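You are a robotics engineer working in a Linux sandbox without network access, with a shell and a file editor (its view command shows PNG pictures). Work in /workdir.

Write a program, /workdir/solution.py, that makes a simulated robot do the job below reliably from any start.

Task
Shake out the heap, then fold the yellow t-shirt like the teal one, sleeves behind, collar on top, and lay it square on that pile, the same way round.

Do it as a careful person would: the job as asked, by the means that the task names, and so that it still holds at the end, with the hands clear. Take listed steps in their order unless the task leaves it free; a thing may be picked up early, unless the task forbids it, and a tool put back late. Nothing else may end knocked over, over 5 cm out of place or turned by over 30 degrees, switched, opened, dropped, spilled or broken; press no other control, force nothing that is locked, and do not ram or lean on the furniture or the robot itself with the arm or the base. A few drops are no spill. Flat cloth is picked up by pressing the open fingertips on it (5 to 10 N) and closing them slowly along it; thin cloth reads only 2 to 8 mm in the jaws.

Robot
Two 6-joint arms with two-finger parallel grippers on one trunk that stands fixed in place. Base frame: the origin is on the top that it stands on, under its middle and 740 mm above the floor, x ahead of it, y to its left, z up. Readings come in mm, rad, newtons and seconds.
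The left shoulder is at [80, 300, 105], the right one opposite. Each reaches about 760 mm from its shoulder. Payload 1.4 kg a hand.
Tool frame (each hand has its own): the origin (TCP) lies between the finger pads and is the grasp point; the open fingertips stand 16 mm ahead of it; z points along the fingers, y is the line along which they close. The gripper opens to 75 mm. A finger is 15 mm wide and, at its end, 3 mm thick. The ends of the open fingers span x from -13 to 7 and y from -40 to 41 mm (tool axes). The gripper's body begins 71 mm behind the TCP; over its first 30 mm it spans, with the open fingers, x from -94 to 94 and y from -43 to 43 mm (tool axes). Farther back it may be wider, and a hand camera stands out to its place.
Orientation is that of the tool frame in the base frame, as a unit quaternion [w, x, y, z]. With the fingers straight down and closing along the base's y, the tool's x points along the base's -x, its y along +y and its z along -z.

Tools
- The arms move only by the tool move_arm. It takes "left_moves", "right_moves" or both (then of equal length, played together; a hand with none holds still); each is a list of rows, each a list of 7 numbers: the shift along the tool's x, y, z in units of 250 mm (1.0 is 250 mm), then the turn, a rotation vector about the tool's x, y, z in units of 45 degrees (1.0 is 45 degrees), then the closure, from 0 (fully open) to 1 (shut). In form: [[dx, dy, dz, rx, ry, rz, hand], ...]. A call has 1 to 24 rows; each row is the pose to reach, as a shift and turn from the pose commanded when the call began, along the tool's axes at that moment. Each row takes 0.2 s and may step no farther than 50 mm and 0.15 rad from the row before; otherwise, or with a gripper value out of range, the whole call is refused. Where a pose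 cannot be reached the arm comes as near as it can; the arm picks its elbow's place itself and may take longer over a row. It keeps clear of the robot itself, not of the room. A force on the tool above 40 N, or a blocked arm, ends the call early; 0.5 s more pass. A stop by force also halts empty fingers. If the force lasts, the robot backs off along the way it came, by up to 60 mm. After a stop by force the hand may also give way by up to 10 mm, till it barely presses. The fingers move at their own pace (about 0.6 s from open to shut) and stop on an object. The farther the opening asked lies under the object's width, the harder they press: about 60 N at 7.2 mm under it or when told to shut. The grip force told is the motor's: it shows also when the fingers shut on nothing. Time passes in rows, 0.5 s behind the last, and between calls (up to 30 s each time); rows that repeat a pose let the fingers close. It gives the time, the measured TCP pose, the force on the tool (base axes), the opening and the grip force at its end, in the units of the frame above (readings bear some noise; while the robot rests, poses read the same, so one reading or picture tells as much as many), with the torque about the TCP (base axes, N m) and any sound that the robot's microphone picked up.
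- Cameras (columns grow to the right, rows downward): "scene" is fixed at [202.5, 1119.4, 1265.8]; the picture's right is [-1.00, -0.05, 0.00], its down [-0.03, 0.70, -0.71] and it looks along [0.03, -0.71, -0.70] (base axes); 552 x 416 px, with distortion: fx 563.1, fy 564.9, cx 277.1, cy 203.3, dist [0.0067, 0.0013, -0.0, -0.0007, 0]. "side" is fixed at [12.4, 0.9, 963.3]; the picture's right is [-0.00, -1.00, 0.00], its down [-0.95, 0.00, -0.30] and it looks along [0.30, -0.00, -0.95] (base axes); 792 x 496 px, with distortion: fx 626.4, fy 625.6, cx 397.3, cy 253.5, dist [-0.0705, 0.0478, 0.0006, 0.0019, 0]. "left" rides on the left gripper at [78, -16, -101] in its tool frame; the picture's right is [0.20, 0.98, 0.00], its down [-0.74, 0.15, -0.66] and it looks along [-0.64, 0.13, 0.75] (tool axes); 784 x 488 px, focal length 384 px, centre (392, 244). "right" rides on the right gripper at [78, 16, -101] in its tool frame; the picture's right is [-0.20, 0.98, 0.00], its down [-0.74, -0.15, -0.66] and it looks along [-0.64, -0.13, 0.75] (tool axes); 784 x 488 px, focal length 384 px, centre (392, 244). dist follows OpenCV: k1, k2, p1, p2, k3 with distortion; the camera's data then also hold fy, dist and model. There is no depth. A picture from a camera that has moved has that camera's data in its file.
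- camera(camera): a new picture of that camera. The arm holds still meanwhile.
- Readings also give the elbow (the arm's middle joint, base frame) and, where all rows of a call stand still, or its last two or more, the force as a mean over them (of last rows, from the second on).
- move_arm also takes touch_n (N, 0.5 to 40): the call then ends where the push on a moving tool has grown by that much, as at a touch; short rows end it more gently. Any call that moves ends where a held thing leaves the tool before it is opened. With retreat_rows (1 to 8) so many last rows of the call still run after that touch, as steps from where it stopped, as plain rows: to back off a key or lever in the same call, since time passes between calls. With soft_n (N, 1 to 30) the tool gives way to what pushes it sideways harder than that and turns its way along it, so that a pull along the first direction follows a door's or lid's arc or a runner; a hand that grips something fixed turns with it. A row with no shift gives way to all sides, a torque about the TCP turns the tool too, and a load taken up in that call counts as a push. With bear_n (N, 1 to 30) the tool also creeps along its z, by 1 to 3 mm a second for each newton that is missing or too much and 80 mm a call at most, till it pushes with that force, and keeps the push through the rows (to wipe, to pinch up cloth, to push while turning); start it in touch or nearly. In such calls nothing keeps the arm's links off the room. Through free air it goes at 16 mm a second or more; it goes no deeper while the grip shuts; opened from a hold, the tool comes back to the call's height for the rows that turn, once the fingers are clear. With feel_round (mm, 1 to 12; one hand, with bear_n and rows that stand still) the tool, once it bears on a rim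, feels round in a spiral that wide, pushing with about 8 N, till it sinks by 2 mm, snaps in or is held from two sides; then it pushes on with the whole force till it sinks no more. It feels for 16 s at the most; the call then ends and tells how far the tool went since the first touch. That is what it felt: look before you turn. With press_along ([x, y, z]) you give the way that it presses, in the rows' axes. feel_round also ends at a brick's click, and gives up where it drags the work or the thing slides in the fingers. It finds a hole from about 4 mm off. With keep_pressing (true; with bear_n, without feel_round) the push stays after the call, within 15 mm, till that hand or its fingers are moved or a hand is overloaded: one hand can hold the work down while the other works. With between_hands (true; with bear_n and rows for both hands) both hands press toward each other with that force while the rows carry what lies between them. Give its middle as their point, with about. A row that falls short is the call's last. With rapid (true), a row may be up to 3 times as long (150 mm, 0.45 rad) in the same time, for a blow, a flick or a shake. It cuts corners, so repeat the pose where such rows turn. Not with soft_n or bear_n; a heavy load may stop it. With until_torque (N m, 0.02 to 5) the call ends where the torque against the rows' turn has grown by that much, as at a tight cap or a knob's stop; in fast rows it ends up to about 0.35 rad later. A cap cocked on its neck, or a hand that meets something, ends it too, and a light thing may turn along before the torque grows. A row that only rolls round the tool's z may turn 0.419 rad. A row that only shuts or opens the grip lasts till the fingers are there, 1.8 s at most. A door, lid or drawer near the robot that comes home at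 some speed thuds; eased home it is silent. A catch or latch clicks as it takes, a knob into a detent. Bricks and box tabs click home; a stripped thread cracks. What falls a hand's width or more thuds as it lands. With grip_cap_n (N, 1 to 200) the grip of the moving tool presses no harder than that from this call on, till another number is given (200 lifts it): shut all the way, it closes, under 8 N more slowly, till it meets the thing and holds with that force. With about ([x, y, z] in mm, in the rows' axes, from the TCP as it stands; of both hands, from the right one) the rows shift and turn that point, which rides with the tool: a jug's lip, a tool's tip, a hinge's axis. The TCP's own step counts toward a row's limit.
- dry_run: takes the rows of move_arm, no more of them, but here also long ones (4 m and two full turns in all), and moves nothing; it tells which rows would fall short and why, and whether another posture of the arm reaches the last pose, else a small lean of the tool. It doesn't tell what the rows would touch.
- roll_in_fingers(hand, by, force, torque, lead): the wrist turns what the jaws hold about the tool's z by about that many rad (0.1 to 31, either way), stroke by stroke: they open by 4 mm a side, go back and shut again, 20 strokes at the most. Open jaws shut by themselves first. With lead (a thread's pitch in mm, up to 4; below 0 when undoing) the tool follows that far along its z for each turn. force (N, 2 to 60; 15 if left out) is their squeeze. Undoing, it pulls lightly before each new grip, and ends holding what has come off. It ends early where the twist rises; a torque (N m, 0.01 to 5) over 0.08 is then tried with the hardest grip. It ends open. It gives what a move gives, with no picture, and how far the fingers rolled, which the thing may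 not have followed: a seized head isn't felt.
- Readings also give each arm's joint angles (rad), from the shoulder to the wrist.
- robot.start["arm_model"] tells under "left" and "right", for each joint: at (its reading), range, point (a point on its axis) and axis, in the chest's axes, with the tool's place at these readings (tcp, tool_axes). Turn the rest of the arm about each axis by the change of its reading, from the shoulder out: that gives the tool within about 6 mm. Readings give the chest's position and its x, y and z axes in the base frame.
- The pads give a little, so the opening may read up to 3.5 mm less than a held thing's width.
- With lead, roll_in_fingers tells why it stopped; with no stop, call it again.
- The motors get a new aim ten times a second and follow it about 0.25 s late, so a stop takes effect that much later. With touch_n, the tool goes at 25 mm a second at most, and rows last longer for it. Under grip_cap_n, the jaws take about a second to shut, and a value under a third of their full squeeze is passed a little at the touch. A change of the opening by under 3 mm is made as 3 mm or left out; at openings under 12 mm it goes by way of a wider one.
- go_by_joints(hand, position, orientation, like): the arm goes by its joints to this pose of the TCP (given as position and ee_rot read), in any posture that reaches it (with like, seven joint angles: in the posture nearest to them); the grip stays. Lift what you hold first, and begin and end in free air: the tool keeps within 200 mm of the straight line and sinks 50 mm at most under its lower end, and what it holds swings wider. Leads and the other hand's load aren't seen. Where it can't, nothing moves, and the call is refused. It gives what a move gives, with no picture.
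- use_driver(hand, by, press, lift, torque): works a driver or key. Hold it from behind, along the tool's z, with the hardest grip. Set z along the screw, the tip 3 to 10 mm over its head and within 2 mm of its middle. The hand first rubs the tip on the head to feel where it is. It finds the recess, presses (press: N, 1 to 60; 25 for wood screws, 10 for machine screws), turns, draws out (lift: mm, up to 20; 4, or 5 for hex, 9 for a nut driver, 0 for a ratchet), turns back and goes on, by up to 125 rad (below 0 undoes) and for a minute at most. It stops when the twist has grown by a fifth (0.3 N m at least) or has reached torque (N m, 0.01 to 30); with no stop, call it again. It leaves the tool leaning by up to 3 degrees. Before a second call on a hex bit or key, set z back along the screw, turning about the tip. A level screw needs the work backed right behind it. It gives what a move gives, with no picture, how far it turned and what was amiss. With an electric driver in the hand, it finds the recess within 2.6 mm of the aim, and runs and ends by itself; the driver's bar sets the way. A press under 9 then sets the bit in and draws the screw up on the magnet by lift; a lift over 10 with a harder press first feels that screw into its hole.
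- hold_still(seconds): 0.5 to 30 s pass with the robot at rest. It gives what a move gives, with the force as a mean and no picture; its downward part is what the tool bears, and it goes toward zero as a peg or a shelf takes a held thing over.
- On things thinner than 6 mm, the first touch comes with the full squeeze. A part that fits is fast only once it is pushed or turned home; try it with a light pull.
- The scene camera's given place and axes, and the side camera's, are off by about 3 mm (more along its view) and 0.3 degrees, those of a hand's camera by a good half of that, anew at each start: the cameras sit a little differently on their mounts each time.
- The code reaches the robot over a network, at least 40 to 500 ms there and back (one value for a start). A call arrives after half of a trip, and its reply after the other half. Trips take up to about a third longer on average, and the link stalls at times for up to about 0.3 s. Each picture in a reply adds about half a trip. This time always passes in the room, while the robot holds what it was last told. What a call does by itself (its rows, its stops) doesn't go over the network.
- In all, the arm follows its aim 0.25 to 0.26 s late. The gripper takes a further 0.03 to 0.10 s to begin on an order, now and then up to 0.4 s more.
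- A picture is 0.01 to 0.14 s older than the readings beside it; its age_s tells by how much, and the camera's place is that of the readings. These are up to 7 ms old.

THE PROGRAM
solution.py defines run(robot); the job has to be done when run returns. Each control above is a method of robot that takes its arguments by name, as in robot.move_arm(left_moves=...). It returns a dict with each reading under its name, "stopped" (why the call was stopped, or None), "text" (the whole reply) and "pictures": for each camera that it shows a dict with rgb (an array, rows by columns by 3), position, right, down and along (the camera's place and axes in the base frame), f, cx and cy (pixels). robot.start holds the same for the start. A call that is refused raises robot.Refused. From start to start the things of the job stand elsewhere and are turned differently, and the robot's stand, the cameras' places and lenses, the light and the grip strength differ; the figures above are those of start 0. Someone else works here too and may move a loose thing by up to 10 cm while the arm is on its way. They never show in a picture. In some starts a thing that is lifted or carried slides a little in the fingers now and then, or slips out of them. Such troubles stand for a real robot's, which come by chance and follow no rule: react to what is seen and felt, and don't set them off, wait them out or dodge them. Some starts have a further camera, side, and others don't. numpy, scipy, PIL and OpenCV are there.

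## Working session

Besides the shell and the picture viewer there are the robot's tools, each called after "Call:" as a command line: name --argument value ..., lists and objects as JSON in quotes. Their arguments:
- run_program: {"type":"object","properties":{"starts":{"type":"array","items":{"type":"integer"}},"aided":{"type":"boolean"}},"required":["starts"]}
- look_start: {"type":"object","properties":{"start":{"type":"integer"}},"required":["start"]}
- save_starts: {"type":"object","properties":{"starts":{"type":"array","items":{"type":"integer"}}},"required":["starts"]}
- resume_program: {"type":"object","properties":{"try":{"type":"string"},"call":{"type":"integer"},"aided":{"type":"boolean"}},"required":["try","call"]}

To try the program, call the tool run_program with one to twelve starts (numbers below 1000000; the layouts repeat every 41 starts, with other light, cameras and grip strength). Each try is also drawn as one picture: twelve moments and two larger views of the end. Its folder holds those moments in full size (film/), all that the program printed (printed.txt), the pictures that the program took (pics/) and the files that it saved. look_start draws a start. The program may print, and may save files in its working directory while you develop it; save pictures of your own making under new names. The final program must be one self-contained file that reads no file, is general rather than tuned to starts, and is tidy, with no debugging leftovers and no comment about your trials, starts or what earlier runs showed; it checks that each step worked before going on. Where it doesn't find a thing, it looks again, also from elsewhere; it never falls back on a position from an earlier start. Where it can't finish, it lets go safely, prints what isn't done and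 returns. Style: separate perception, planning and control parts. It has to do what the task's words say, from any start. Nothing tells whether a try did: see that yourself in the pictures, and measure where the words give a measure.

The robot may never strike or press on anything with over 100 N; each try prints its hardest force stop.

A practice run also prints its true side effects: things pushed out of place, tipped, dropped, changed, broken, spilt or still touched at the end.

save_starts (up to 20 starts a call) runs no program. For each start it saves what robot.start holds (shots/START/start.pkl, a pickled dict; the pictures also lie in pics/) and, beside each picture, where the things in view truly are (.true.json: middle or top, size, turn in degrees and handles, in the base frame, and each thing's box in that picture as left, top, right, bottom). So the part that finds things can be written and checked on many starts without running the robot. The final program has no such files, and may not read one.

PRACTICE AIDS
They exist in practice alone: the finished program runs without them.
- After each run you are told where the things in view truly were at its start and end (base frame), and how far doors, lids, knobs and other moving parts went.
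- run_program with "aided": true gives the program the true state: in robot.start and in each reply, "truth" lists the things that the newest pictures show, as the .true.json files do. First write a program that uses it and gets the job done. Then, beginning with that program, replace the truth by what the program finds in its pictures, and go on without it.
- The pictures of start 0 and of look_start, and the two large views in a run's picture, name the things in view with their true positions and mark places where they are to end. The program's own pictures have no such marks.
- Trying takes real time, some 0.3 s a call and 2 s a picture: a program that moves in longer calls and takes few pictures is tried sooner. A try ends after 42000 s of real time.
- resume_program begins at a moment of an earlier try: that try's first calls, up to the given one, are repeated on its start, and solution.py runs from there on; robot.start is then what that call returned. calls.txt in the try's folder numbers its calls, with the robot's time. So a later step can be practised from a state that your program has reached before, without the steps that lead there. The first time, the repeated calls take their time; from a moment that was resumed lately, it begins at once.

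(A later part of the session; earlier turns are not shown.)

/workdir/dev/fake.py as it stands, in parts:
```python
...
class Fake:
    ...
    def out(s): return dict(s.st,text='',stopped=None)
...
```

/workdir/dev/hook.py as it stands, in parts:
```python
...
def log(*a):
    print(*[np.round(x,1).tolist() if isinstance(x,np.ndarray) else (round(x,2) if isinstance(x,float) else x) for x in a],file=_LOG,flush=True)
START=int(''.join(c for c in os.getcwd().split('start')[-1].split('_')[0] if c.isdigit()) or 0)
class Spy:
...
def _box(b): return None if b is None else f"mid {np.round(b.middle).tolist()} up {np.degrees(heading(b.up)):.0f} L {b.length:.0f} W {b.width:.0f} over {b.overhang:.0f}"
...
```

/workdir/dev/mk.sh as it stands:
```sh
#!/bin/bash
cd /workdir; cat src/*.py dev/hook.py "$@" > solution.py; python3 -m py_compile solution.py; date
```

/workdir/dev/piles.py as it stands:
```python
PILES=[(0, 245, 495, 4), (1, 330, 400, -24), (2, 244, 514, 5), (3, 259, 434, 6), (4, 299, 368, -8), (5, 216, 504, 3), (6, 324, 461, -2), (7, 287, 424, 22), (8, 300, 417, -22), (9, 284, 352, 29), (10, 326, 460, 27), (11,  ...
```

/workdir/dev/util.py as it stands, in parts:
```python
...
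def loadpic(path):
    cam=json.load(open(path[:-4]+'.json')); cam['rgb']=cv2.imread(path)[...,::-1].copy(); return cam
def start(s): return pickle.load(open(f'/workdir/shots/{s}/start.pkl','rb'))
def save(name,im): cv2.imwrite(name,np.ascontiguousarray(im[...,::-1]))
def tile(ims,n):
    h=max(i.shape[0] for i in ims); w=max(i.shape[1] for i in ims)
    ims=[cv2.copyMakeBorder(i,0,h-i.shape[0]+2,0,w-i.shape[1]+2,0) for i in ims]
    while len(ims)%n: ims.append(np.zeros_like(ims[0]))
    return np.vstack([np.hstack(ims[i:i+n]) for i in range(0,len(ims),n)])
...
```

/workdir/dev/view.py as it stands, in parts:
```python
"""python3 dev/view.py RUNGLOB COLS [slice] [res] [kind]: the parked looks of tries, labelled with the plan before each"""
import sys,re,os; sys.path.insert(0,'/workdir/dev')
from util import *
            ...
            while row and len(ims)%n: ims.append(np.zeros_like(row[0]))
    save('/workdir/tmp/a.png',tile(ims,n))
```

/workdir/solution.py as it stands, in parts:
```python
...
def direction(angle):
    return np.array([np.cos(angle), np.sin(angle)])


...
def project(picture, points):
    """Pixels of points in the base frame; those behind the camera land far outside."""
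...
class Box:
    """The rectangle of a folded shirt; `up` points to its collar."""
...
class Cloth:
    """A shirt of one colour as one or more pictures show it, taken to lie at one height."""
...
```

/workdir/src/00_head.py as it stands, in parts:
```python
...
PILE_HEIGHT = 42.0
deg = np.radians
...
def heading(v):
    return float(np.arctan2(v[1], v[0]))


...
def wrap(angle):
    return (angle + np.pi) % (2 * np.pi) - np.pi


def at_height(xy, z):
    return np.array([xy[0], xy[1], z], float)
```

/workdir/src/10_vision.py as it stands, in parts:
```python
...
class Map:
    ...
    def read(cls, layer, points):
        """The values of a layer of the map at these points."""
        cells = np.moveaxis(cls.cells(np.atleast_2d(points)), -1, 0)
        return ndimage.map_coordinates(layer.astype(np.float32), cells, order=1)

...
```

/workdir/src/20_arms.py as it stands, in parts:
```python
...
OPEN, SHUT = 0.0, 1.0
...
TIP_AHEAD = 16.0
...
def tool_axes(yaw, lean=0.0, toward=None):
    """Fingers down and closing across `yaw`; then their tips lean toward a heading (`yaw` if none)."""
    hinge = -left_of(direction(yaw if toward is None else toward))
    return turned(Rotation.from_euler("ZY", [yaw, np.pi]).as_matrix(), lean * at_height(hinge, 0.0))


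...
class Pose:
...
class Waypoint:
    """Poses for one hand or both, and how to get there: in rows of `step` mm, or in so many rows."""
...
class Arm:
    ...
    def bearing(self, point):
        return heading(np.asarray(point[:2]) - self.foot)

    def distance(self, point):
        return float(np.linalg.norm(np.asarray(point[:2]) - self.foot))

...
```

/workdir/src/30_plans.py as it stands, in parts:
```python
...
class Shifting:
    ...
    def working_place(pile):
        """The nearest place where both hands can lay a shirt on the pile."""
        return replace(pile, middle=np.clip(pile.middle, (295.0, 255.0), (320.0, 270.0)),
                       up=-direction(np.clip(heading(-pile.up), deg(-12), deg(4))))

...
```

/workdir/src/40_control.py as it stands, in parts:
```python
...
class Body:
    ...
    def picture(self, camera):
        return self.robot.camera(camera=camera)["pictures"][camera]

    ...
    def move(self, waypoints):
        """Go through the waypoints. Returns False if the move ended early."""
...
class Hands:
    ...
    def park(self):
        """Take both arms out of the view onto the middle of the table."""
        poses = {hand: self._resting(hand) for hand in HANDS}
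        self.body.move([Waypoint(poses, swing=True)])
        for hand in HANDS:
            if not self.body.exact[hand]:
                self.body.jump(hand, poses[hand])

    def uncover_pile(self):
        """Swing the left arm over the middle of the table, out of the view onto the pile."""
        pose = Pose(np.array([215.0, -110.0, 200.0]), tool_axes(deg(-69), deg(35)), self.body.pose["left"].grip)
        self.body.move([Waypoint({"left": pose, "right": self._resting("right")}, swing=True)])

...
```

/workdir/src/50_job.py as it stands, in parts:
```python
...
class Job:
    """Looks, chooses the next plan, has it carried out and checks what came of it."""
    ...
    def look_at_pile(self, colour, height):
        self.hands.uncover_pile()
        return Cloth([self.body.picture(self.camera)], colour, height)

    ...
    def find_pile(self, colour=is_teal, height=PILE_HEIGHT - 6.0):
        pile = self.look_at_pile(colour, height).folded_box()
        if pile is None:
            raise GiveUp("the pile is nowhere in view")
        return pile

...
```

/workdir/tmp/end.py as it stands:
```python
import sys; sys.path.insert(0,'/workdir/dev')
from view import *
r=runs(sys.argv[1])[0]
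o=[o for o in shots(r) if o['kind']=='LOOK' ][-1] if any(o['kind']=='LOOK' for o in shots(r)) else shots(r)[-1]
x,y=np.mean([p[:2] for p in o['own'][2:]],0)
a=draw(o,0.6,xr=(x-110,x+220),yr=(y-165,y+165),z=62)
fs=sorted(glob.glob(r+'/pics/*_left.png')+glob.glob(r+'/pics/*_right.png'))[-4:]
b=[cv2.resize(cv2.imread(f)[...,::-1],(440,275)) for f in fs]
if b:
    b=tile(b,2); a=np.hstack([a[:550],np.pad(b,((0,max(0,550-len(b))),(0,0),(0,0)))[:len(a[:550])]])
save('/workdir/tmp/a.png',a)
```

```bash
cd /workdir; for n in 0 22 13 14 28 31; do echo "== $n"; grep -E "fit|pile|TRUE|STROKE|THERE|BACK|force|reach|block" runs/038_start$n/log.txt | sed -e 's/ L 229 W 189 over 0//; s/^#.*\]  */ ! /; s/\.0//g' | tr '\n' ' ' | sed 's/STROKE/\nSTROKE/g' | cut -c1-260 | head -9; echo; done
python3 - <<'P'
import sys; sys.path[:0]=['/workdir/dev','/workdir']
from view import *
import os; os.chdir('/workdir/tmp')
import solution as S
ims=[]
for n,k in ((0,0),(0,-1),(22,0),(13,-1),(14,-1),(28,0),(28,1),(31,0),(31,1),(19,0)):
    f=sorted(glob.glob(f'/workdir/runs/038_start{n}/pics/*_side.png'))[1:][k]; p=loadpic(f)
    c=S.Cloth([p],S.is_teal,36.); im=c.rgb.copy()
    cs=cv2.findContours(c.mask.astype(np.uint8),cv2.RETR_EXTERNAL,cv2.CHAIN_APPROX_NONE)[0]; cv2.drawContours(im,cs,-1,(255,255,255),1)
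    im=cv2.putText(im[60:370,60:430].copy(),f'{n} {k}',(4,14),0,0.5,(255,255,0),1); ims.append(im)
save('/workdir/tmp/a.png',tile(ims,5))
P
```

```text
== 0
fit FOLDED 0.67 [550.5, 544.4] -172 pile mid [236, 499] up -172 TRUE [] 
STROKE [([205, 632, 24], 98, 20), ([276, 376, 24], 94, 20)] fit FOLDED 0.4 [601.1, 342.2] -174 pile None 

== 22
fit FOLDED 0.4 [604.8, 480.5] -151 pile None 

== 13
fit FOLDED 0.52 [578.7, 552.3] -145 pile mid [315, 369] up -145 TRUE [] 
STROKE [([276, 509, 24], 125, 30), ([355, 383, 24], 94, 30)] fit FOLDED 0.4 [656.2, 357.6] -169 pile None 

== 14
fit FOLDED 0.49 [494.6, 475.1] 168 pile mid [182, 542] up 168 TRUE [] 
STROKE [([163, 682, 23], 78, 10), ([238, 374, 23], 78, 10)] fit FOLDED 0.26 [570.6, 211.7] 169 pile None 

== 28
fit FOLDED 0.67 [646.3, 575.5] -161 pile mid [346, 472] up -161 TRUE [] 
STROKE [([340, 614, 24], 109, 20), ([353, 380, 24], 94, 20)]  ! stopped in row 12 (left hand): the arm was blocked; the commanded pose is now the measured one the left forearm leant on something, up to 89 N fit FOLDED 0.67 [646.4, 575.2] -161 pile mid [346, 47
STROKE [([341, 614, 24], 109, 20), ([353, 380, 24], 94, 20)]  ! stopped in row 12 (left hand): the arm was blocked; the commanded pose is now the measured one the left forearm leant on something, up to 11 N fit FOLDED 0.67 [646.3, 575.7] -161 pile mid [346, 47
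STROKE [([341, 614, 24], 109, 20), ([353, 380, 24], 94, 20)] fit FOLDED 0.76 [656.7, 324.9] -172 pile mid [343, 282] up -172 TRUE [('teal', [344, 283], 8), ('red', [347, 282], 8)] 
STROKE [([488, 328, 22], 8, 0), ([440, 304, 22], 4, 0)] fit FOLDED 0.74 [631.4, 312.2] -174 pile mid [316, 280] up -174 TRUE [('teal', [317, 277], 3), ('red', [320, 278], 4)] THERE mid [316, 280] up -174 
STROKE [([302, 140, 24], -84, 30), ([354, 360, 24], -71, 30)] fit FOLDED 0.75 [613, 561.5] -161 pile mid [313, 457] up -161 TRUE [] 
STROKE [([168, 395, 24], 19, 30), ([227, 420, 24], 19, 30)]  ! left hand out of reach, approached as far as the arm can: row 20 (row 20: the arm would meet the robot's body; short by 20 mm and 0 rad) fit FOLDED 0.75 [613.1, 561.4] -161 pile mid [313, 457] up -
STROKE [([168, 394, 24], 19, 30), ([227, 419, 24], 19, 30)]  ! left hand out of reach, approached as far as the arm can: row 19 (row 19: the arm would meet the robot's body; short by 21 mm and 0 rad) fit FOLDED 0.76 [613.5, 560.1] -161 pile mid [313, 457] up -
STROKE [([169, 393, 24], 19, 30), ([228, 418, 24], 19, 30)]  ! left hand out of reach, approached as far as the arm can: row 19 (row 19: the arm would meet the robot's body; short by 26 mm and 0 rad) fit FOLDED 0.73 [612.7, 562.7] -161 pile mid [313, 457] up -

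== 31
fit FOLDED 0.53 [677.8, 471.5] -178 pile mid [357, 459] up -178 TRUE [] 
STROKE [([374, 593, 23], 92, 10), ([338, 376, 23], 92, 10)] fit FOLDED 0.78 [654.8, 330.3] -170 pile mid [343, 277] up -170 TRUE [('teal', [344, 283], 9), ('red', [345, 276], 8)] 
STROKE [([493, 292, 22], 10, 0), ([443, 264, 22], 2, 0)] fit FOLDED 0.76 [630.1, 325.1] -170 pile mid [318, 269] up -170 TRUE [('teal', [319, 273], 8), ('red', [320, 266], 7)] THERE mid [318, 269] up -170 
STROKE [([308, 128, 24], -80, 30), ([326, 349, 24], -88, 30)] fit FOLDED 0.65 [610.4, 493.3] -172 pile mid [296, 450] up -172 TRUE [] 
STROKE [([139, 430, 24], -172, 30), ([227, 457, 24], -178, 30)]  ! left hand out of reach, approached as far as the arm can: row 5 (row 5: the arm would meet the robot's body; short by 27 mm and 0 rad) fit FOLDED 0.66 [610.5, 493.4] -172 pile mid [296, 449] up
STROKE [([140, 430, 24], -172, 30), ([227, 457, 24], -178, 30)]  ! left hand out of reach, approached as far as the arm can: row 4 (row 4: the arm would meet the robot's body; short by 3 mm and 035 rad) fit FOLDED 0.66 [610.5, 492.9] -172 pile mid [296, 449] u
STROKE [([140, 429, 24], -172, 30), ([227, 456, 24], -178, 30)]  ! left hand out of reach, approached as far as the arm can: row 4 (row 4: the arm would meet the robot's body; short by 5 mm and 052 rad) fit FOLDED 0.66 [610.4, 492.4] -172 pile mid [296, 449] u
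STROKE [([140, 429, 24], -172, 30), ([227, 456, 24], -178, 30)]  ! left hand out of reach, approached as far as the arm can: row 5 (row 5: the arm would meet the robot's body; short by 29 mm and 017 rad) fit FOLDED 0.67 [610.5, 491.2] -172 pile mid [296, 449] 
STROKE [([140, 428, 24], -172, 30), ([227, 455, 24], -178, 30)]  ! left hand out of reach, approached as far as the arm can: row 5 (row 5: the arm would meet the robot's body; short by 28 mm and 017 rad) fit FOLDED 0.66 [610.5, 492.8] -172 pile mid [296, 449] 
```

View /workdir/tmp/a.png

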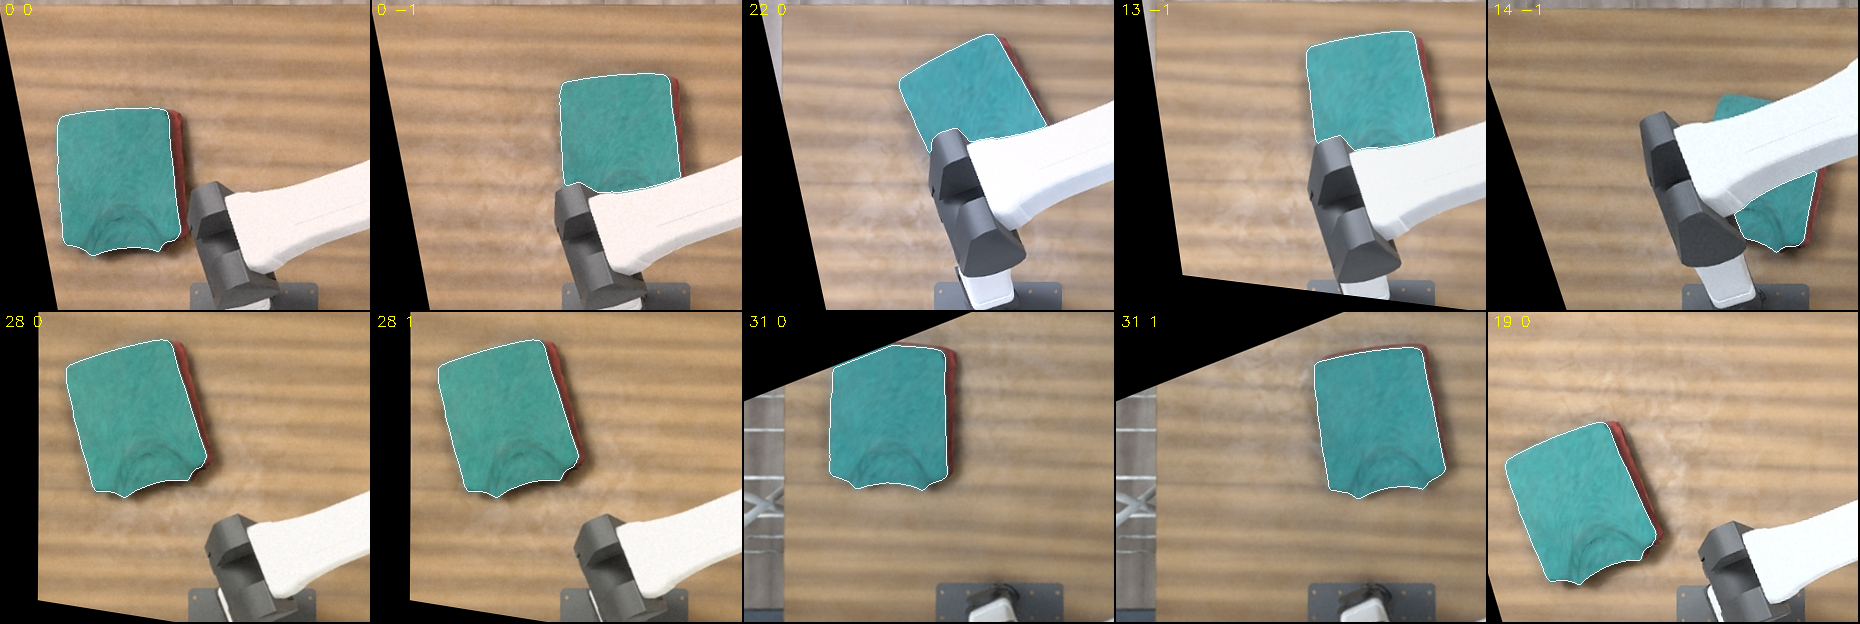

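```bash
cd /workdir; cat > tmp/strokes.py <<'P'
import re,sys,glob,numpy as np
for r in sorted(glob.glob(f'/workdir/runs/{sys.argv[1]}_start*'),key=lambda s:int(s.split('start')[-1])):
    P=None; S=None; out=[]; stop=''
    for l in open(r+'/log.txt'):
        if l.startswith('STROKE'): S=eval(l[7:]); stop=''
        if l.startswith('#') and ('reach' in l or 'stopped' in l): stop='!'
        m=re.match(r'pile mid \[(.*), (.*)\] up (\S+)',l)
        if m:
            Q=np.array([float(m[1]),float(m[2]),(float(m[3])+360)%360-180])
            if S and not stop:
                (a,ya,la),(b,yb,_)=S; a,b=np.array(a[:2]),np.array(b[:2]); n=np.array([np.cos(np.radians(ya)),np.sin(np.radians(ya))]); n*=np.sign(n@(P[:2]-a)); a=a+28*n
                d=np.radians(yb-ya); R=np.array([[np.cos(d),-np.sin(d)],[np.sin(d),np.cos(d)]]); E=b+R@(P[:2]-a)
                sl=lambda e,t: (np.degrees(np.arctan2(*(e-P[:2])[::-1])-np.arctan2(n[1],n[0]))-t/2+180)%360-180
                out.append(f"n{np.degrees(np.arctan2(n[1],n[0])):.0f} lean{la} L{np.linalg.norm(E-P[:2]):.0f}/{np.linalg.norm(Q[:2]-P[:2]):.0f} slant{sl(E,yb-ya):.0f}/{sl(Q[:2],Q[2]-P[2]):.0f} turn{yb-ya}/{Q[2]-P[2]:.0f}")
            elif S: out.append('!')
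            P=Q; S=None
    print(r.split('start')[-1],' | '.join(out)[:330])
P
python3 tmp/strokes.py 038; python3 - <<'P'
import pickle,numpy as np,glob
P=[]
for f in sorted(glob.glob('/workdir/shots/*/start.pkl')):
    p=pickle.load(open(f,'rb'))['pictures']['side']; P.append(np.r_[p['position'],p['f'],p['along']])
P=np.array(P); print(P.min(0).round(2),P.max(0).round(2),P.std(0).round(2))
import cv2
a=cv2.imread('/workdir/runs/038_start28/film.png'); b=cv2.imread('/workdir/runs/038_start28/pics/000_scene.png')
c=cv2.imread(sorted(glob.glob('/workdir/runs/038_start28/film/*'))[0]); 
cv2.imwrite('/workdir/tmp/a.png',np.hstack([cv2.resize(x,(int(x.shape[1]*416/x.shape[0]),416)) for x in (b,c,a[600:,:640])]))
P
```

```text
0 
13 
14 
17 
18 n-96 lean0 L303/295 slant19/11 turn0/1 | ! | ! | ! | ! | ! | n83 lean30 L298/301 slant12/6 turn1/1 | n174 lean0 L29/20 slant16/1 turn0/-2
19 ! | ! | ! | ! | ! | !
22 
23 ! | ! | ! | !
24 n-109 lean20 L136/128 slant21/22 turn7/14 | n85 lean30 L128/124 slant22/15 turn-14/-6
28 ! | ! | n-71 lean20 L204/190 slant-19/-14 turn-15/-11 | n-172 lean0 L26/27 slant21/-3 turn-4/-2 | n96 lean30 L195/177 slant-21/-12 turn13/13 | ! | ! | ! | ! | !
31 n-88 lean10 L193/183 slant-13/-10 turn0/8 | n-170 lean0 L23/26 slant9/8 turn-8/0 | n100 lean30 L194/182 slant-17/-2 turn-8/-2 | ! | ! | ! | ! | !
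33 n-82 lean10 L311/301 slant11/6 turn-4/0 | n98 lean30 L302/286 slant6/0 turn0/0 | n-172 lean10 L33/26 slant-23/-10 turn0/4
[-9.370e+01 -2.042e+02  9.255e+02  4.474e+02 -3.000e-01 -2.700e-01
 -1.000e+00] [ 4.8790e+02  1.8040e+02  1.3464e+03  6.2640e+02  4.5000e-01  2.3000e-01
 -8.9000e-01] [1.1671e+02 1.0521e+02 9.1200e+01 6.0320e+01 1.5000e-01 1.2000e-01
 2.0000e-02]
```

View /workdir/tmp/a.png

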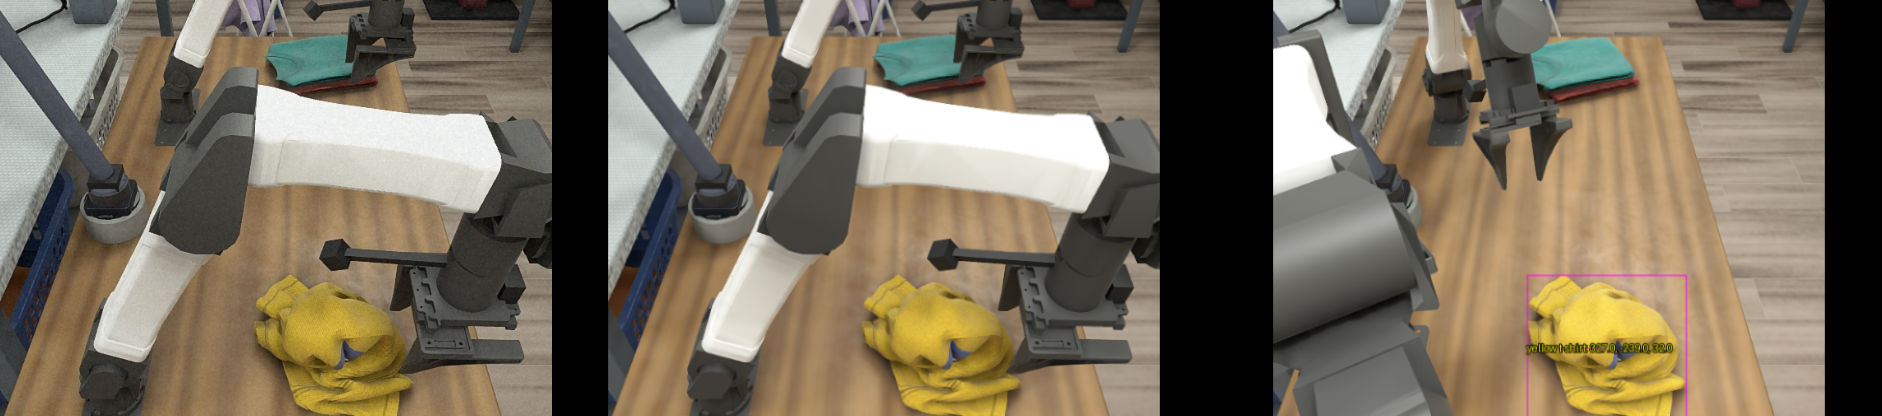

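```bash
cd /workdir; head -12 runs/038_start28/log.txt | cut -c1-250; for n in 18 19 23; do echo "== $n"; grep -E "STROKE|reach|stopped|pile mid" runs/038_start$n/log.txt | sed 's/\.0//g; s/ L 229.*//; s/left hand out of reach, approached as far as the arm can//' | cut -c1-210 | head -7; done; python3 - <<'P'
import cv2,numpy as np,glob
ims=[cv2.imread(f'/workdir/shots/{n}/pics/000_side.png') for n in (31,28)]+[cv2.imread(f'/workdir/shots/{n}/pics/000_scene.png') for n in (0,19,23,18)]
ims=[cv2.resize(x,(int(x.shape[1]*380/x.shape[0]),380)) for x in ims]
r=[np.hstack(ims[:3]),np.hstack(ims[3:])]; w=max(x.shape[1] for x in r)
cv2.imwrite('/workdir/tmp/a.png',np.vstack([np.pad(x,((0,0),(0,w-x.shape[1]),(0,0))) for x in r]))
P
```

```text
#1 t=2.9 real 2 move_arm n=11 | l [216, -115, 197] gap 75.0/0 F [0, 0, 0] | r [192, -542, 230] gap 75.0/0 F [1, -2, 2] 
#2 t=None cam side open=0.21 top=111.0 own=[[406, -235, 1], [334, -244, 1], [278, -141, 1], [382, -316, 1]] neck=[243, -217, 5]
fit FOLDED 0.67 [646.3, 575.5] -161
pile mid [346.0, 472.0] up -161 L 229 W 189 over 0
LOOK
TRUE []
GOAL mid [320.0, 270.0] up -176 L 229 W 189 over 0
STROKE [([340.0, 614.0, 24.0], 109, 20), ([353.0, 380.0, 24.0], 94, 20)]
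#3 t=6.9 real 3 move_arm n=15 | l [488, 332, 160] gap 75.0/0 F [0, 1, -1] 
#4 t=9.7 real 4 move_arm n=24 | l [361, 600, 136] gap 75.0/0 F [0, -2, -1] stopped in row 12 (left hand): the arm was blocked; the commanded pose is now the measured one the left forearm leant on something, up to 89 N
#5 t=10.9 real 3 move_arm n=3 | l [361, 598, 137] gap 45.3/0 F [-1, -4, -2] 
#6 t=12.3 real 2 move_arm n=3 | l [364, 593, 188] gap 45.3/0 F [-1, -3, -4]  the left forearm leant on something, up to 11 N
== 18
pile mid [224, 564] up 174
STROKE [([205, 698, 22], 84, 0), ([272, 375, 22], 84, 0)]
pile mid [250, 270] up 175
STROKE [([95, 277, 24], -5, 20), ([167, 276, 24], -6, 20)]
#9 t=26.2 real 2 move_arm n=24 | l [120, 260, 139] gap 75/0 F [0, 1, 0]  : row 10 (row 10: the arm would meet the robot's body; short by 19 mm and 052 rad)
pile mid [250, 271] up 176
STROKE [([95, 278, 24], -4, 20), ([168, 279, 24], -6, 20)]
== 19
pile mid [217, 535] up -155
STROKE [([165, 660, 24], 115, 20), ([293, 378, 24], 94, 20)]
#4 t=10.9 real 3 move_arm n=24 | l [162, 659, 122] gap 75/0 F [-1, -1, 0] stopped in row 12 (left hand): the arm was blocked; the commanded pose is now the measured one the left forearm leant on something, up t
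pile mid [218, 535] up -155
STROKE [([165, 660, 24], 115, 20), ([293, 378, 24], 94, 20)]
#11 t=28.9 real 3 move_arm n=24 | l [172, 661, 82] gap 74.1/0 F [0, 1, 0] stopped in row 13 (left hand): the arm was blocked; the commanded pose is now the measured one the left forearm leant on something, up t
pile mid [217, 535] up -155
== 23
pile mid [242, 577] up 162
STROKE [([239, 716, 22], 72, 0), ([271, 380, 22], 78, 0)]
#4 t=11.3 real 8 move_arm n=24 | l [229, 654, 31] gap 75/0 F [0, -1, -1] stopped in row 17 (left hand): the arm was blocked; the commanded pose is now the measured one the left forearm leant on something, up to
pile mid [262, 529] up 166
STROKE [([259, 664, 22], 76, 0), ([281, 378, 22], 78, 0)]
#11 t=26.3 real 3 move_arm n=24 | l [259, 669, 94] gap 75/0 F [0, 2, 0] stopped in row 9 (left hand): the arm was blocked (forearm on something outside); the commanded pose is now the measured one the left fore
pile mid [262, 529] up 166
```

View /workdir/tmp/a.png

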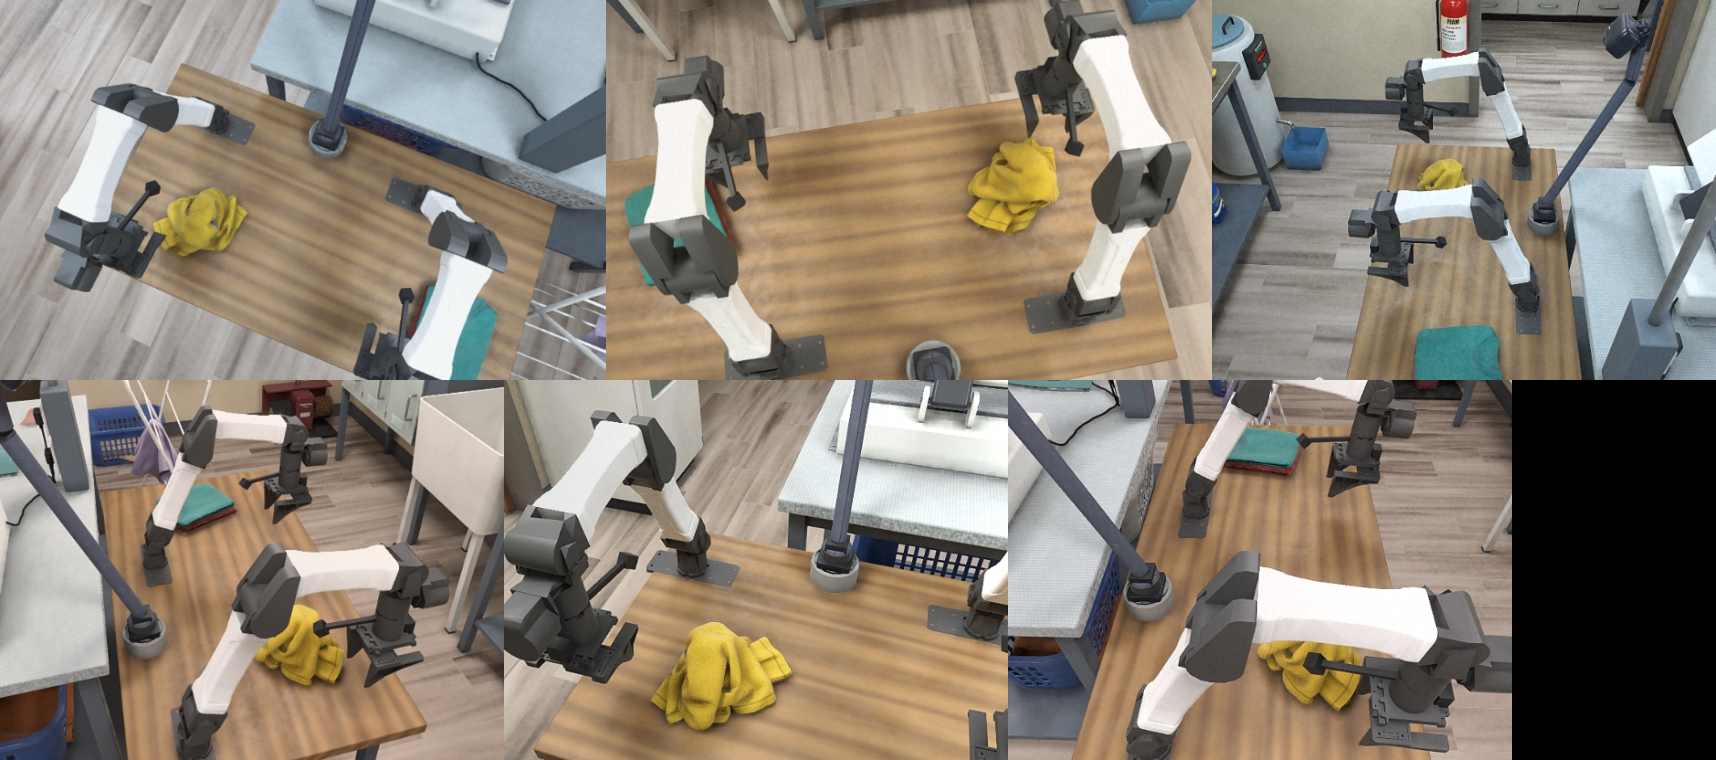

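```bash
cd /workdir; python3 - <<'P'
j=open('src/50_job.py').read()
j=j.replace('''        self.hands.uncover_pile()
        return Cloth([self.body.picture(self.camera)], colour, height)''','''        """The left arm hides some of that side wherever it is, so two pictures are put together."""
        self.hands.uncover_pile()
        first = self.body.picture(self.camera)
        self.hands.park()
        return Cloth([first, self.body.picture(self.camera)], colour, height)''')
open('src/50_job.py','w').write(j)
P
cat > dev/e22.py <<'P'
def _teal(job):
    T=getattr(job.body.robot,'_last',[])
    return [(t['name'].split()[1],np.round(t['centre'][:2]).tolist(),round(t['yaw']-90)) for t in T if 'folded' in t['name']]
_t=Spy._truth
def _tr(s,out):
    _t(s,out)
    if out.get('truth'): s._last=out['truth']
Spy._truth=_tr
_S=[14,17,18,23,13,28]
def _do(job):
    k=[1.,2.,3.][_S.index(START)%3 if START in _S else 0]; arm=job.body.arms['left']
    pile=job.find_pile(); goal=job.shifting.working_place(pile); log('GOAL',k,_box(goal))
    turn=wrap(heading(goal.up)-heading(pile.up)); yaw=arm.bearing((pile.middle+goal.middle)/2)-turn/2
    def at(t,h=0.):
        p=pile.middle+t*(goal.middle-pile.middle); z=PILE_HEIGHT+TIP_AHEAD+(h or -k*(3+0.028*arm.distance(p)))
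        return {'left':Pose(at_height(p,z),tool_axes(yaw+t*turn),OPEN)}
    job.body.move([Waypoint(at(0,70),swing=True),Waypoint(at(0,14)),Waypoint(at(0),rows=3),Waypoint(at(0))])
    job.body.move([Waypoint(at(t),step=20.) for t in (0.1,0.25)]); 
    job.body.move([Waypoint(at(t),step=20.) for t in (0.5,0.75,1,1)])
    job.body.move([Waypoint(at(1,70),rows=4)])
    job.find_pile(); log('LOOK'); log('TRUE',_teal(job))
Job.do=_do
P
dev/mk.sh dev/e22.py; python3 dev/fake.py 25 036 26 | cut -c1-170 | tail -4
```

```text
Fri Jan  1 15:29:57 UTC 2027
pile mid [269.0, 320.0] up -179 L 229 W 189 over 0
LOOK
TRUE [('teal', [260.0, 313.0], 7), ('red', [260.0, 306.0], 4)]
```

Call:
run_program --starts '[14,17,18,23,13,28]' --aided true

```text
start 14: the program ran to its end; ended at 30 s after 16 calls; force stops 0; side effects: child pile was pushed out of place; picture: runs/039_start14/film.png
truly, at the start (base frame, mm): yellow t-shirt middle [333.0, -121.0, 32.0], its own corners (two of the hem, then the upper outer ends) [[254.0, -125.0, 1.0], [326.0, -116.0, 1.0], [382.0, -219.0, 1.0], [278.0, -44.0, 1.0]], the middle of its top edge [417.0, -143.0, 5.0], 20% lying open; folded red t-shirt middle [191.0, 536.0, 10.0], turned 73.0 degrees; folded teal t-shirt middle [189.0, 538.0, 31.0], turned 76.0 degrees
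truly, at the end (base frame, mm): yellow t-shirt middle [333.0, -121.0, 32.0], its own corners (two of the hem, then the upper outer ends) [[254.0, -125.0, 1.0], [326.0, -116.0, 1.0], [382.0, -219.0, 1.0], [278.0, -44.0, 1.0]], the middle of its top edge [417.0, -143.0, 5.0], 20% lying open; folded teal t-shirt middle [290.0, 279.0, 31.0], turned 76.0 degrees; folded red t-shirt middle [292.0, 278.0, 10.0], turned 73.0 degrees; linen press plug middle [-172.0, 600.0, 220.0], turned -90.0 degrees; iron cord middle [-226.0, 650.0, 176.0]; linen press cord middle [-246.0, 508.0, 134.0]
The yellow t-shirt lies folded on the pile.

start 17: the program ran to its end; ended at 28 s after 16 calls; force stops 0; side effects: child pile was pushed out of place; picture: runs/039_start17/film.png
truly, at the start (base frame, mm): yellow t-shirt middle [333.0, -121.0, 32.0], its own corners (two of the hem, then the upper outer ends) [[254.0, -125.0, 1.0], [326.0, -116.0, 1.0], [382.0, -219.0, 1.0], [278.0, -44.0, 1.0]], the middle of its top edge [417.0, -143.0, 5.0], 20% lying open; folded red t-shirt middle [214.0, 533.0, 10.0], turned 67.0 degrees; folded teal t-shirt middle [213.0, 540.0, 31.0], turned 70.0 degrees
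truly, at the end (base frame, mm): yellow t-shirt middle [333.0, -121.0, 32.0], its own corners (two of the hem, then the upper outer ends) [[254.0, -125.0, 1.0], [326.0, -116.0, 1.0], [382.0, -219.0, 1.0], [278.0, -44.0, 1.0]], the middle of its top edge [417.0, -143.0, 5.0], 20% lying open; folded teal t-shirt middle [295.0, 270.0, 31.0], turned 75.0 degrees; folded red t-shirt middle [296.0, 267.0, 10.0], turned 72.0 degrees; linen press cord middle [-246.0, 508.0, 134.0]
The yellow t-shirt lies folded on the pile.

start 18: the program ran to its end; ended at 36 s after 18 calls; force stops 0; side effects: child pile was pushed out of place; picture: runs/039_start18/film.png
truly, at the start (base frame, mm): yellow t-shirt middle [333.0, -121.0, 32.0], its own corners (two of the hem, then the upper outer ends) [[254.0, -125.0, 1.0], [326.0, -116.0, 1.0], [382.0, -219.0, 1.0], [278.0, -44.0, 1.0]], the middle of its top edge [417.0, -143.0, 5.0], 20% lying open; folded red t-shirt middle [222.0, 562.0, 10.0], turned 77.0 degrees; folded teal t-shirt middle [220.0, 561.0, 31.0], turned 79.0 degrees
truly, at the end (base frame, mm): yellow t-shirt middle [333.0, -121.0, 32.0], its own corners (two of the hem, then the upper outer ends) [[254.0, -125.0, 1.0], [326.0, -116.0, 1.0], [382.0, -219.0, 1.0], [278.0, -44.0, 1.0]], the middle of its top edge [417.0, -143.0, 5.0], 20% lying open; folded teal t-shirt middle [276.0, 272.0, 31.0], turned 80.0 degrees; folded red t-shirt middle [278.0, 273.0, 10.0], turned 77.0 degrees; linen press plug middle [-172.0, 600.0, 220.0], turned -90.0 degrees; iron cord middle [-226.0, 650.0, 176.0]
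The yellow t-shirt lies folded on the pile.

start 23: the program ran to its end; ended at 29 s after 16 calls; force stops 0; side effects: child pile was pushed out of place; picture: runs/039_start23/film.png
truly, at the start (base frame, mm): yellow t-shirt middle [327.0, -139.0, 32.0], its own corners (two of the hem, then the upper outer ends) [[406.0, -135.0, 1.0], [334.0, -144.0, 1.0], [278.0, -41.0, 1.0], [382.0, -216.0, 1.0]], the middle of its top edge [243.0, -117.0, 5.0], 21% lying open; folded red t-shirt middle [246.0, 563.0, 10.0], turned 68.0 degrees; folded teal t-shirt middle [244.0, 570.0, 31.0], turned 70.0 degrees
truly, at the end (base frame, mm): yellow t-shirt middle [327.0, -139.0, 32.0], its own corners (two of the hem, then the upper outer ends) [[406.0, -135.0, 1.0], [334.0, -144.0, 1.0], [278.0, -41.0, 1.0], [382.0, -216.0, 1.0]], the middle of its top edge [243.0, -117.0, 5.0], 21% lying open; folded teal t-shirt middle [297.0, 280.0, 31.0], turned 76.0 degrees; folded red t-shirt middle [299.0, 279.0, 10.0], turned 73.0 degrees
The yellow t-shirt lies folded on the pile.

start 13: the program ran to its end; ended at 28 s after 16 calls; force stops 0; side effects: child pile was pushed out of place; picture: runs/039_start13/film.png
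truly, at the start (base frame, mm): yellow t-shirt middle [327.0, -239.0, 32.0], its own corners (two of the hem, then the upper outer ends) [[406.0, -235.0, 1.0], [334.0, -244.0, 1.0], [278.0, -141.0, 1.0], [382.0, -316.0, 1.0]], the middle of its top edge [243.0, -217.0, 5.0], 21% lying open; folded teal t-shirt middle [322.0, 374.0, 31.0], turned 121.0 degrees; folded red t-shirt middle [326.0, 376.0, 10.0], turned 119.0 degrees
truly, at the end (base frame, mm): yellow t-shirt middle [327.0, -239.0, 32.0], its own corners (two of the hem, then the upper outer ends) [[406.0, -235.0, 1.0], [334.0, -244.0, 1.0], [278.0, -141.0, 1.0], [382.0, -316.0, 1.0]], the middle of its top edge [243.0, -217.0, 5.0], 21% lying open; folded teal t-shirt middle [321.0, 283.0, 31.0], turned 107.0 degrees; folded red t-shirt middle [323.0, 276.0, 10.0], turned 104.0 degrees
The yellow t-shirt lies folded on the pile.

start 28: the program ran to its end; ended at 29 s after 17 calls; force stops 0; side effects: child pile was pushed out of place; picture: runs/039_start28/film.png
truly, at the start (base frame, mm): yellow t-shirt middle [327.0, -239.0, 32.0], its own corners (two of the hem, then the upper outer ends) [[406.0, -235.0, 1.0], [334.0, -244.0, 1.0], [278.0, -141.0, 1.0], [382.0, -316.0, 1.0]], the middle of its top edge [243.0, -217.0, 5.0], 21% lying open; folded teal t-shirt middle [349.0, 468.0, 31.0], turned 105.0 degrees; folded red t-shirt middle [350.0, 459.0, 10.0], turned 102.0 degrees
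truly, at the end (base frame, mm): yellow t-shirt middle [327.0, -239.0, 32.0], its own corners (two of the hem, then the upper outer ends) [[406.0, -235.0, 1.0], [334.0, -244.0, 1.0], [278.0, -141.0, 1.0], [382.0, -316.0, 1.0]], the middle of its top edge [243.0, -217.0, 5.0], 21% lying open; folded teal t-shirt middle [323.0, 264.0, 31.0], turned 93.0 degrees; folded red t-shirt middle [323.0, 260.0, 10.0], turned 91.0 degrees; iron cord middle [-226.0, 550.0, 176.0]
The yellow t-shirt lies folded on the pile.
```

```bash
cd /workdir; grep -h "F \[" runs/039_start14/log.txt runs/039_start17/log.txt | sed -n '6,8p;20,22p' | cut -c1-110; tail -1 runs/037_start25/calls.txt; cat > dev/e23.py <<'P'
def _do(job):
    k=1.7; arm=job.body.arms['left']
    job.hands.park()
    a,b=np.array([285.,318.]),np.array([235.,500.]); turn=deg(-15); yaw=arm.bearing((a+b)/2)-turn/2
    def at(t,h=0.):
        p=a+t*(b-a); z=PILE_HEIGHT+6+TIP_AHEAD+(h or -k*(3+0.028*arm.distance(p)))
        return {'left':Pose(at_height(p,z),tool_axes(yaw+t*turn),OPEN)}
    job.body.move([Waypoint(at(0,90),swing=True),Waypoint(at(0,30)),Waypoint(at(0),rows=3),Waypoint(at(0))])
    job.body.move([Waypoint(at(t),step=20.) for t in (0.1,0.25)]); job.body.picture('left')
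    job.body.move([Waypoint(at(t),step=20.) for t in (0.5,0.75,1,1)]); job.body.picture('left')
    job.body.move([Waypoint(at(1,90),rows=4)]); job.body.picture('left')
    job.hands.uncover_pile(); job.body.picture('side'); log('LOOK')
Job.do=_do
P
dev/mk.sh dev/e23.py; python3 dev/fake.py 25 036 26 | cut -c1-170 | tail -3
```

```text
#8 t=13.6 real 2 move_arm n=12 | l [183, 545, 58] gap 74.8/0 F [1, 0, 5] 
#9 t=15.2 real 3 move_arm n=5 | l [209, 486, 55] gap 74.8/0 F [-1, 3, 4] 
#10 t=18.4 real 5 move_arm n=13 | l [290, 277, 54] gap 74.8/0 F [-2, 2, 5] 
#10 t=17.9 real 5 move_arm n=13 | l [296, 280, 51] gap 74.5/0 F [-2, 5, 11] 
#11 t=19.3 real 2 move_arm n=4 | l [294, 273, 122] gap 75.1/0 F [-1, 1, -1] 
#12 t=22.7 real 3 move_arm n=14 | l [214, -103, 201] gap 75.1/0 F [-2, 3, -2] | r [191, -540, 228] gap 75.1/0 
114 238.7 s camera
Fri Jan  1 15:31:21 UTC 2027
#12 t=19.6 cam side open=0.2 top=111.0 own=[[352, -58, 23], [376, 56, 21], [338, 18, 20], [333, 14, 18]] neck=[405, -8, 2]
LOOK
```

Call:
resume_program --try "037_start25" --call 114 --aided true

```text
start 25: the program ran to its end; ended at 259 s after 13 calls; force stops 0; side effects: child pile was pushed out of place; picture: runs/040_start25/film.png
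truly, at the start (base frame, mm): yellow t-shirt middle [333.0, -221.0, 32.0], its own corners (two of the hem, then the upper outer ends) [[254.0, -225.0, 1.0], [326.0, -216.0, 1.0], [382.0, -319.0, 1.0], [278.0, -144.0, 1.0]], the middle of its top edge [417.0, -243.0, 5.0], 20% lying open; folded teal t-shirt middle [260.0, 313.0, 31.0], turned 97.0 degrees; folded red t-shirt middle [260.0, 306.0, 10.0], turned 94.0 degrees
truly, at the end (base frame, mm): yellow t-shirt middle [220.0, 461.0, 54.0], its own corners (two of the hem, then the upper outer ends) [[126.0, 429.0, 58.0], [134.0, 534.0, 55.0], [183.0, 482.0, 69.0], [180.0, 472.0, 63.0]], the middle of its top edge [125.0, 489.0, 46.0], 27% lying open
The yellow t-shirt lies folded on the pile.
```

```bash
cd /workdir; grep -E "move_arm" runs/040_start25/log.txt | sed -n 2,6p | cut -c1-120; python3 tmp/end.py "040*"
```

```text
#2 t=244.2 real 1 move_arm n=3 | l [203, 538, 224] gap 30.2/0 F [1, 2, 3] | r [188, -541, 228] gap 30.2/0 F [0, -1, 1] 
#5 t=248.8 real 20 move_arm n=12 | l [286, 317, 65] gap 74.9/0 F [0, 3, 14] 
#6 t=249.9 real 25 move_arm n=3 | l [280, 338, 66] gap 74.2/0 F [2, -8, 15] 
#8 t=252.6 real 53 move_arm n=10 | l [234, 470, 66] gap 74.2/0 F [2, -8, 15] 
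#10 t=254.1 real 20 move_arm n=4 | l [237, 495, 154] gap 74.9/0 F [-2, -2, -3] 
```

View /workdir/tmp/a.png

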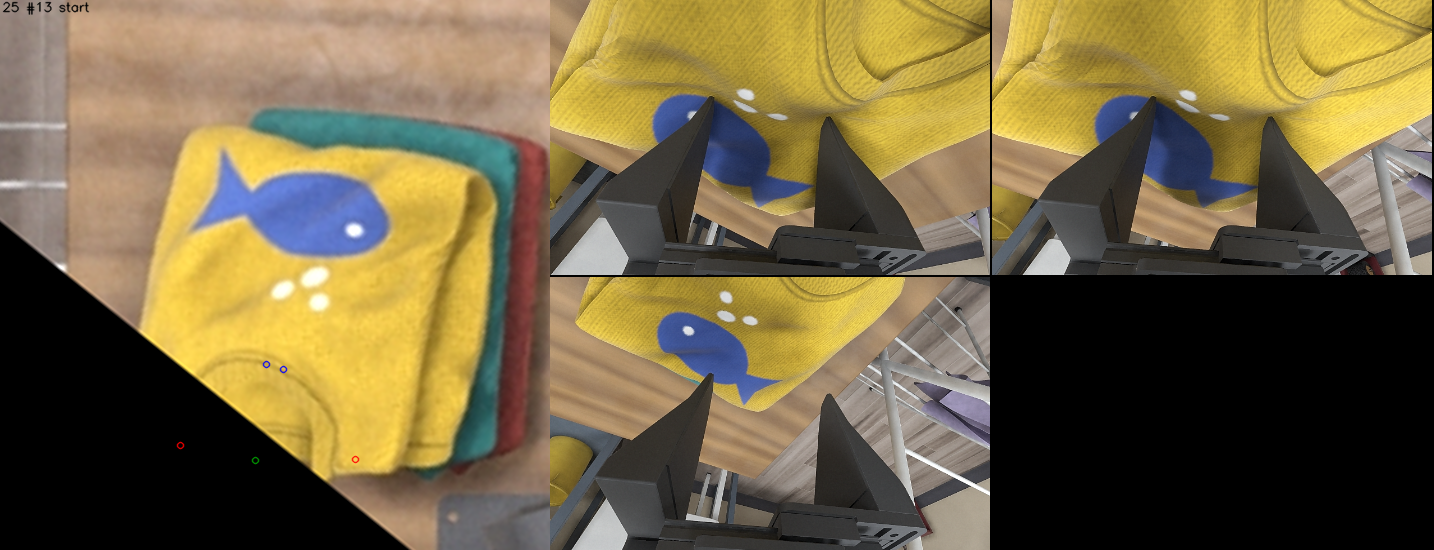

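```bash
cd /workdir/tmp; cat > vis.py <<'P'
import sys,pickle,glob,json; sys.path[:0]=['/workdir','/workdir/dev']
from solution import *
from piles import PILES
out=[]
for f in sorted(glob.glob('/workdir/shots/*/start.pkl'),key=lambda s:int(s.split('/')[-2])):
    n=int(f.split('/')[-2]); P=pickle.load(open(f,'rb'))['pictures']; _,x,y,h=PILES[n%41]
    b=Box(np.array([x,y],float),-direction(deg(h)),229,189); g=np.array([at_height(b.at(a,c),40) for a in np.linspace(-114,114,12) for c in np.linspace(-94,94,10)])
    r=[]
    for c in ('side','scene'):
        q=project(P[c],g); H,W=P[c]['rgb'].shape[:2]; r.append(np.mean((q>2).all(1)&(q[:,0]<W-2)&(q[:,1]<H-2)))
    g=np.array([[a,c,3] for a in np.linspace(130,530,12) for c in np.linspace(-250,250,10)]); q=project(P['side'],g); H,W=P['side']['rgb'].shape[:2]
    out.append((round(r[0],2),round(r[1],2),n,round(np.mean((q>2).all(1)&(q[:,0]<W-2)&(q[:,1]<H-2)),2)))
print([(float(a),float(b),n) for a,b,n,_ in sorted(out)[:14]]); print('flat shirt seen',sorted((float(o[3]),o[2]) for o in out)[:6])
P
python3 vis.py
```

```text
[(0.0, 0.0, 77777), (0.0, 0.82, 43), (0.05, 1.0, 38), (0.35, 0.1, 1001), (0.67, 0.48, 2), (0.7, 0.39, 424242), (0.71, 0.0, 23), (0.72, 1.0, 1), (0.76, 0.0, 123456), (0.77, 0.76, 1000), (0.78, 1.0, 14), (0.85, 1.0, 37), (0.87, 0.0, 5004), (0.87, 0.06, 1002)]
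flat shirt seen [(0.9, 38), (0.92, 5), (0.99, 39), (0.99, 123), (1.0, 0), (1.0, 1)]
```

```bash
cd /workdir/tmp; sed -e 's/b=Box(np.array(\[x,y\],float),-direction(deg(h)),229,189)/b=Box(np.array([305.,262.]),-AHEAD,259,219)/; s/linspace(-114,114/linspace(-130,130/; s/linspace(-94,94/linspace(-110,110/' vis.py > vis2.py; python3 vis2.py | head -1; python3 - <<'P'
import cv2,numpy as np,pickle
ims=[cv2.imread(f'/workdir/shots/{n}/pics/000_{c}.png') for c in ('side','left') for n in (77777,43,38,1001)]
ims=[cv2.resize(x,(420,280)) for x in ims]
cv2.imwrite('/workdir/tmp/a.png',np.vstack([np.hstack(ims[:4]),np.hstack(ims[4:])]))
import glob
from scipy.spatial.transform import Rotation as R
A=[]
for f in glob.glob('/workdir/shots/*/start.pkl'):
    s=pickle.load(open(f,'rb')); p=s['pictures']['left']; q=s['left_ee_rot']; M=R.from_quat([*q[1:],q[0]]).as_matrix()
    A.append(np.r_[M.T@(np.array(p['position'])-s['left_position']),M.T@p['along'],p['f'],p['rgb'].shape[:2]])
A=np.array(A); np.set_printoptions(suppress=True); print(A.min(0).round(2),A.max(0).round(2),np.median(A,0).round(2),sep='\n')
P
```

```text
[(0.69, 1.0, 38), (0.88, 0.98, 1000), (0.9, 1.0, 43), (0.92, 0.56, 77777), (1.0, 0.35, 36), (1.0, 0.36, 13), (1.0, 0.55, 5004), (1.0, 0.61, 23), (1.0, 0.62, 123), (1.0, 0.7, 33), (1.0, 0.78, 12), (1.0, 0.79, 11), (1.0, 0.8, 4), (1.0, 0.8, 31337)]
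[  76.91  -16.65 -101.45   -0.64    0.13    0.75  383.7   488.    784.  ]
[  78.37  -15.21 -100.49   -0.64    0.14    0.76  383.7   488.    784.  ]
[  77.55  -16.11 -101.04   -0.64    0.13    0.75  383.7   488.    784.  ]
```

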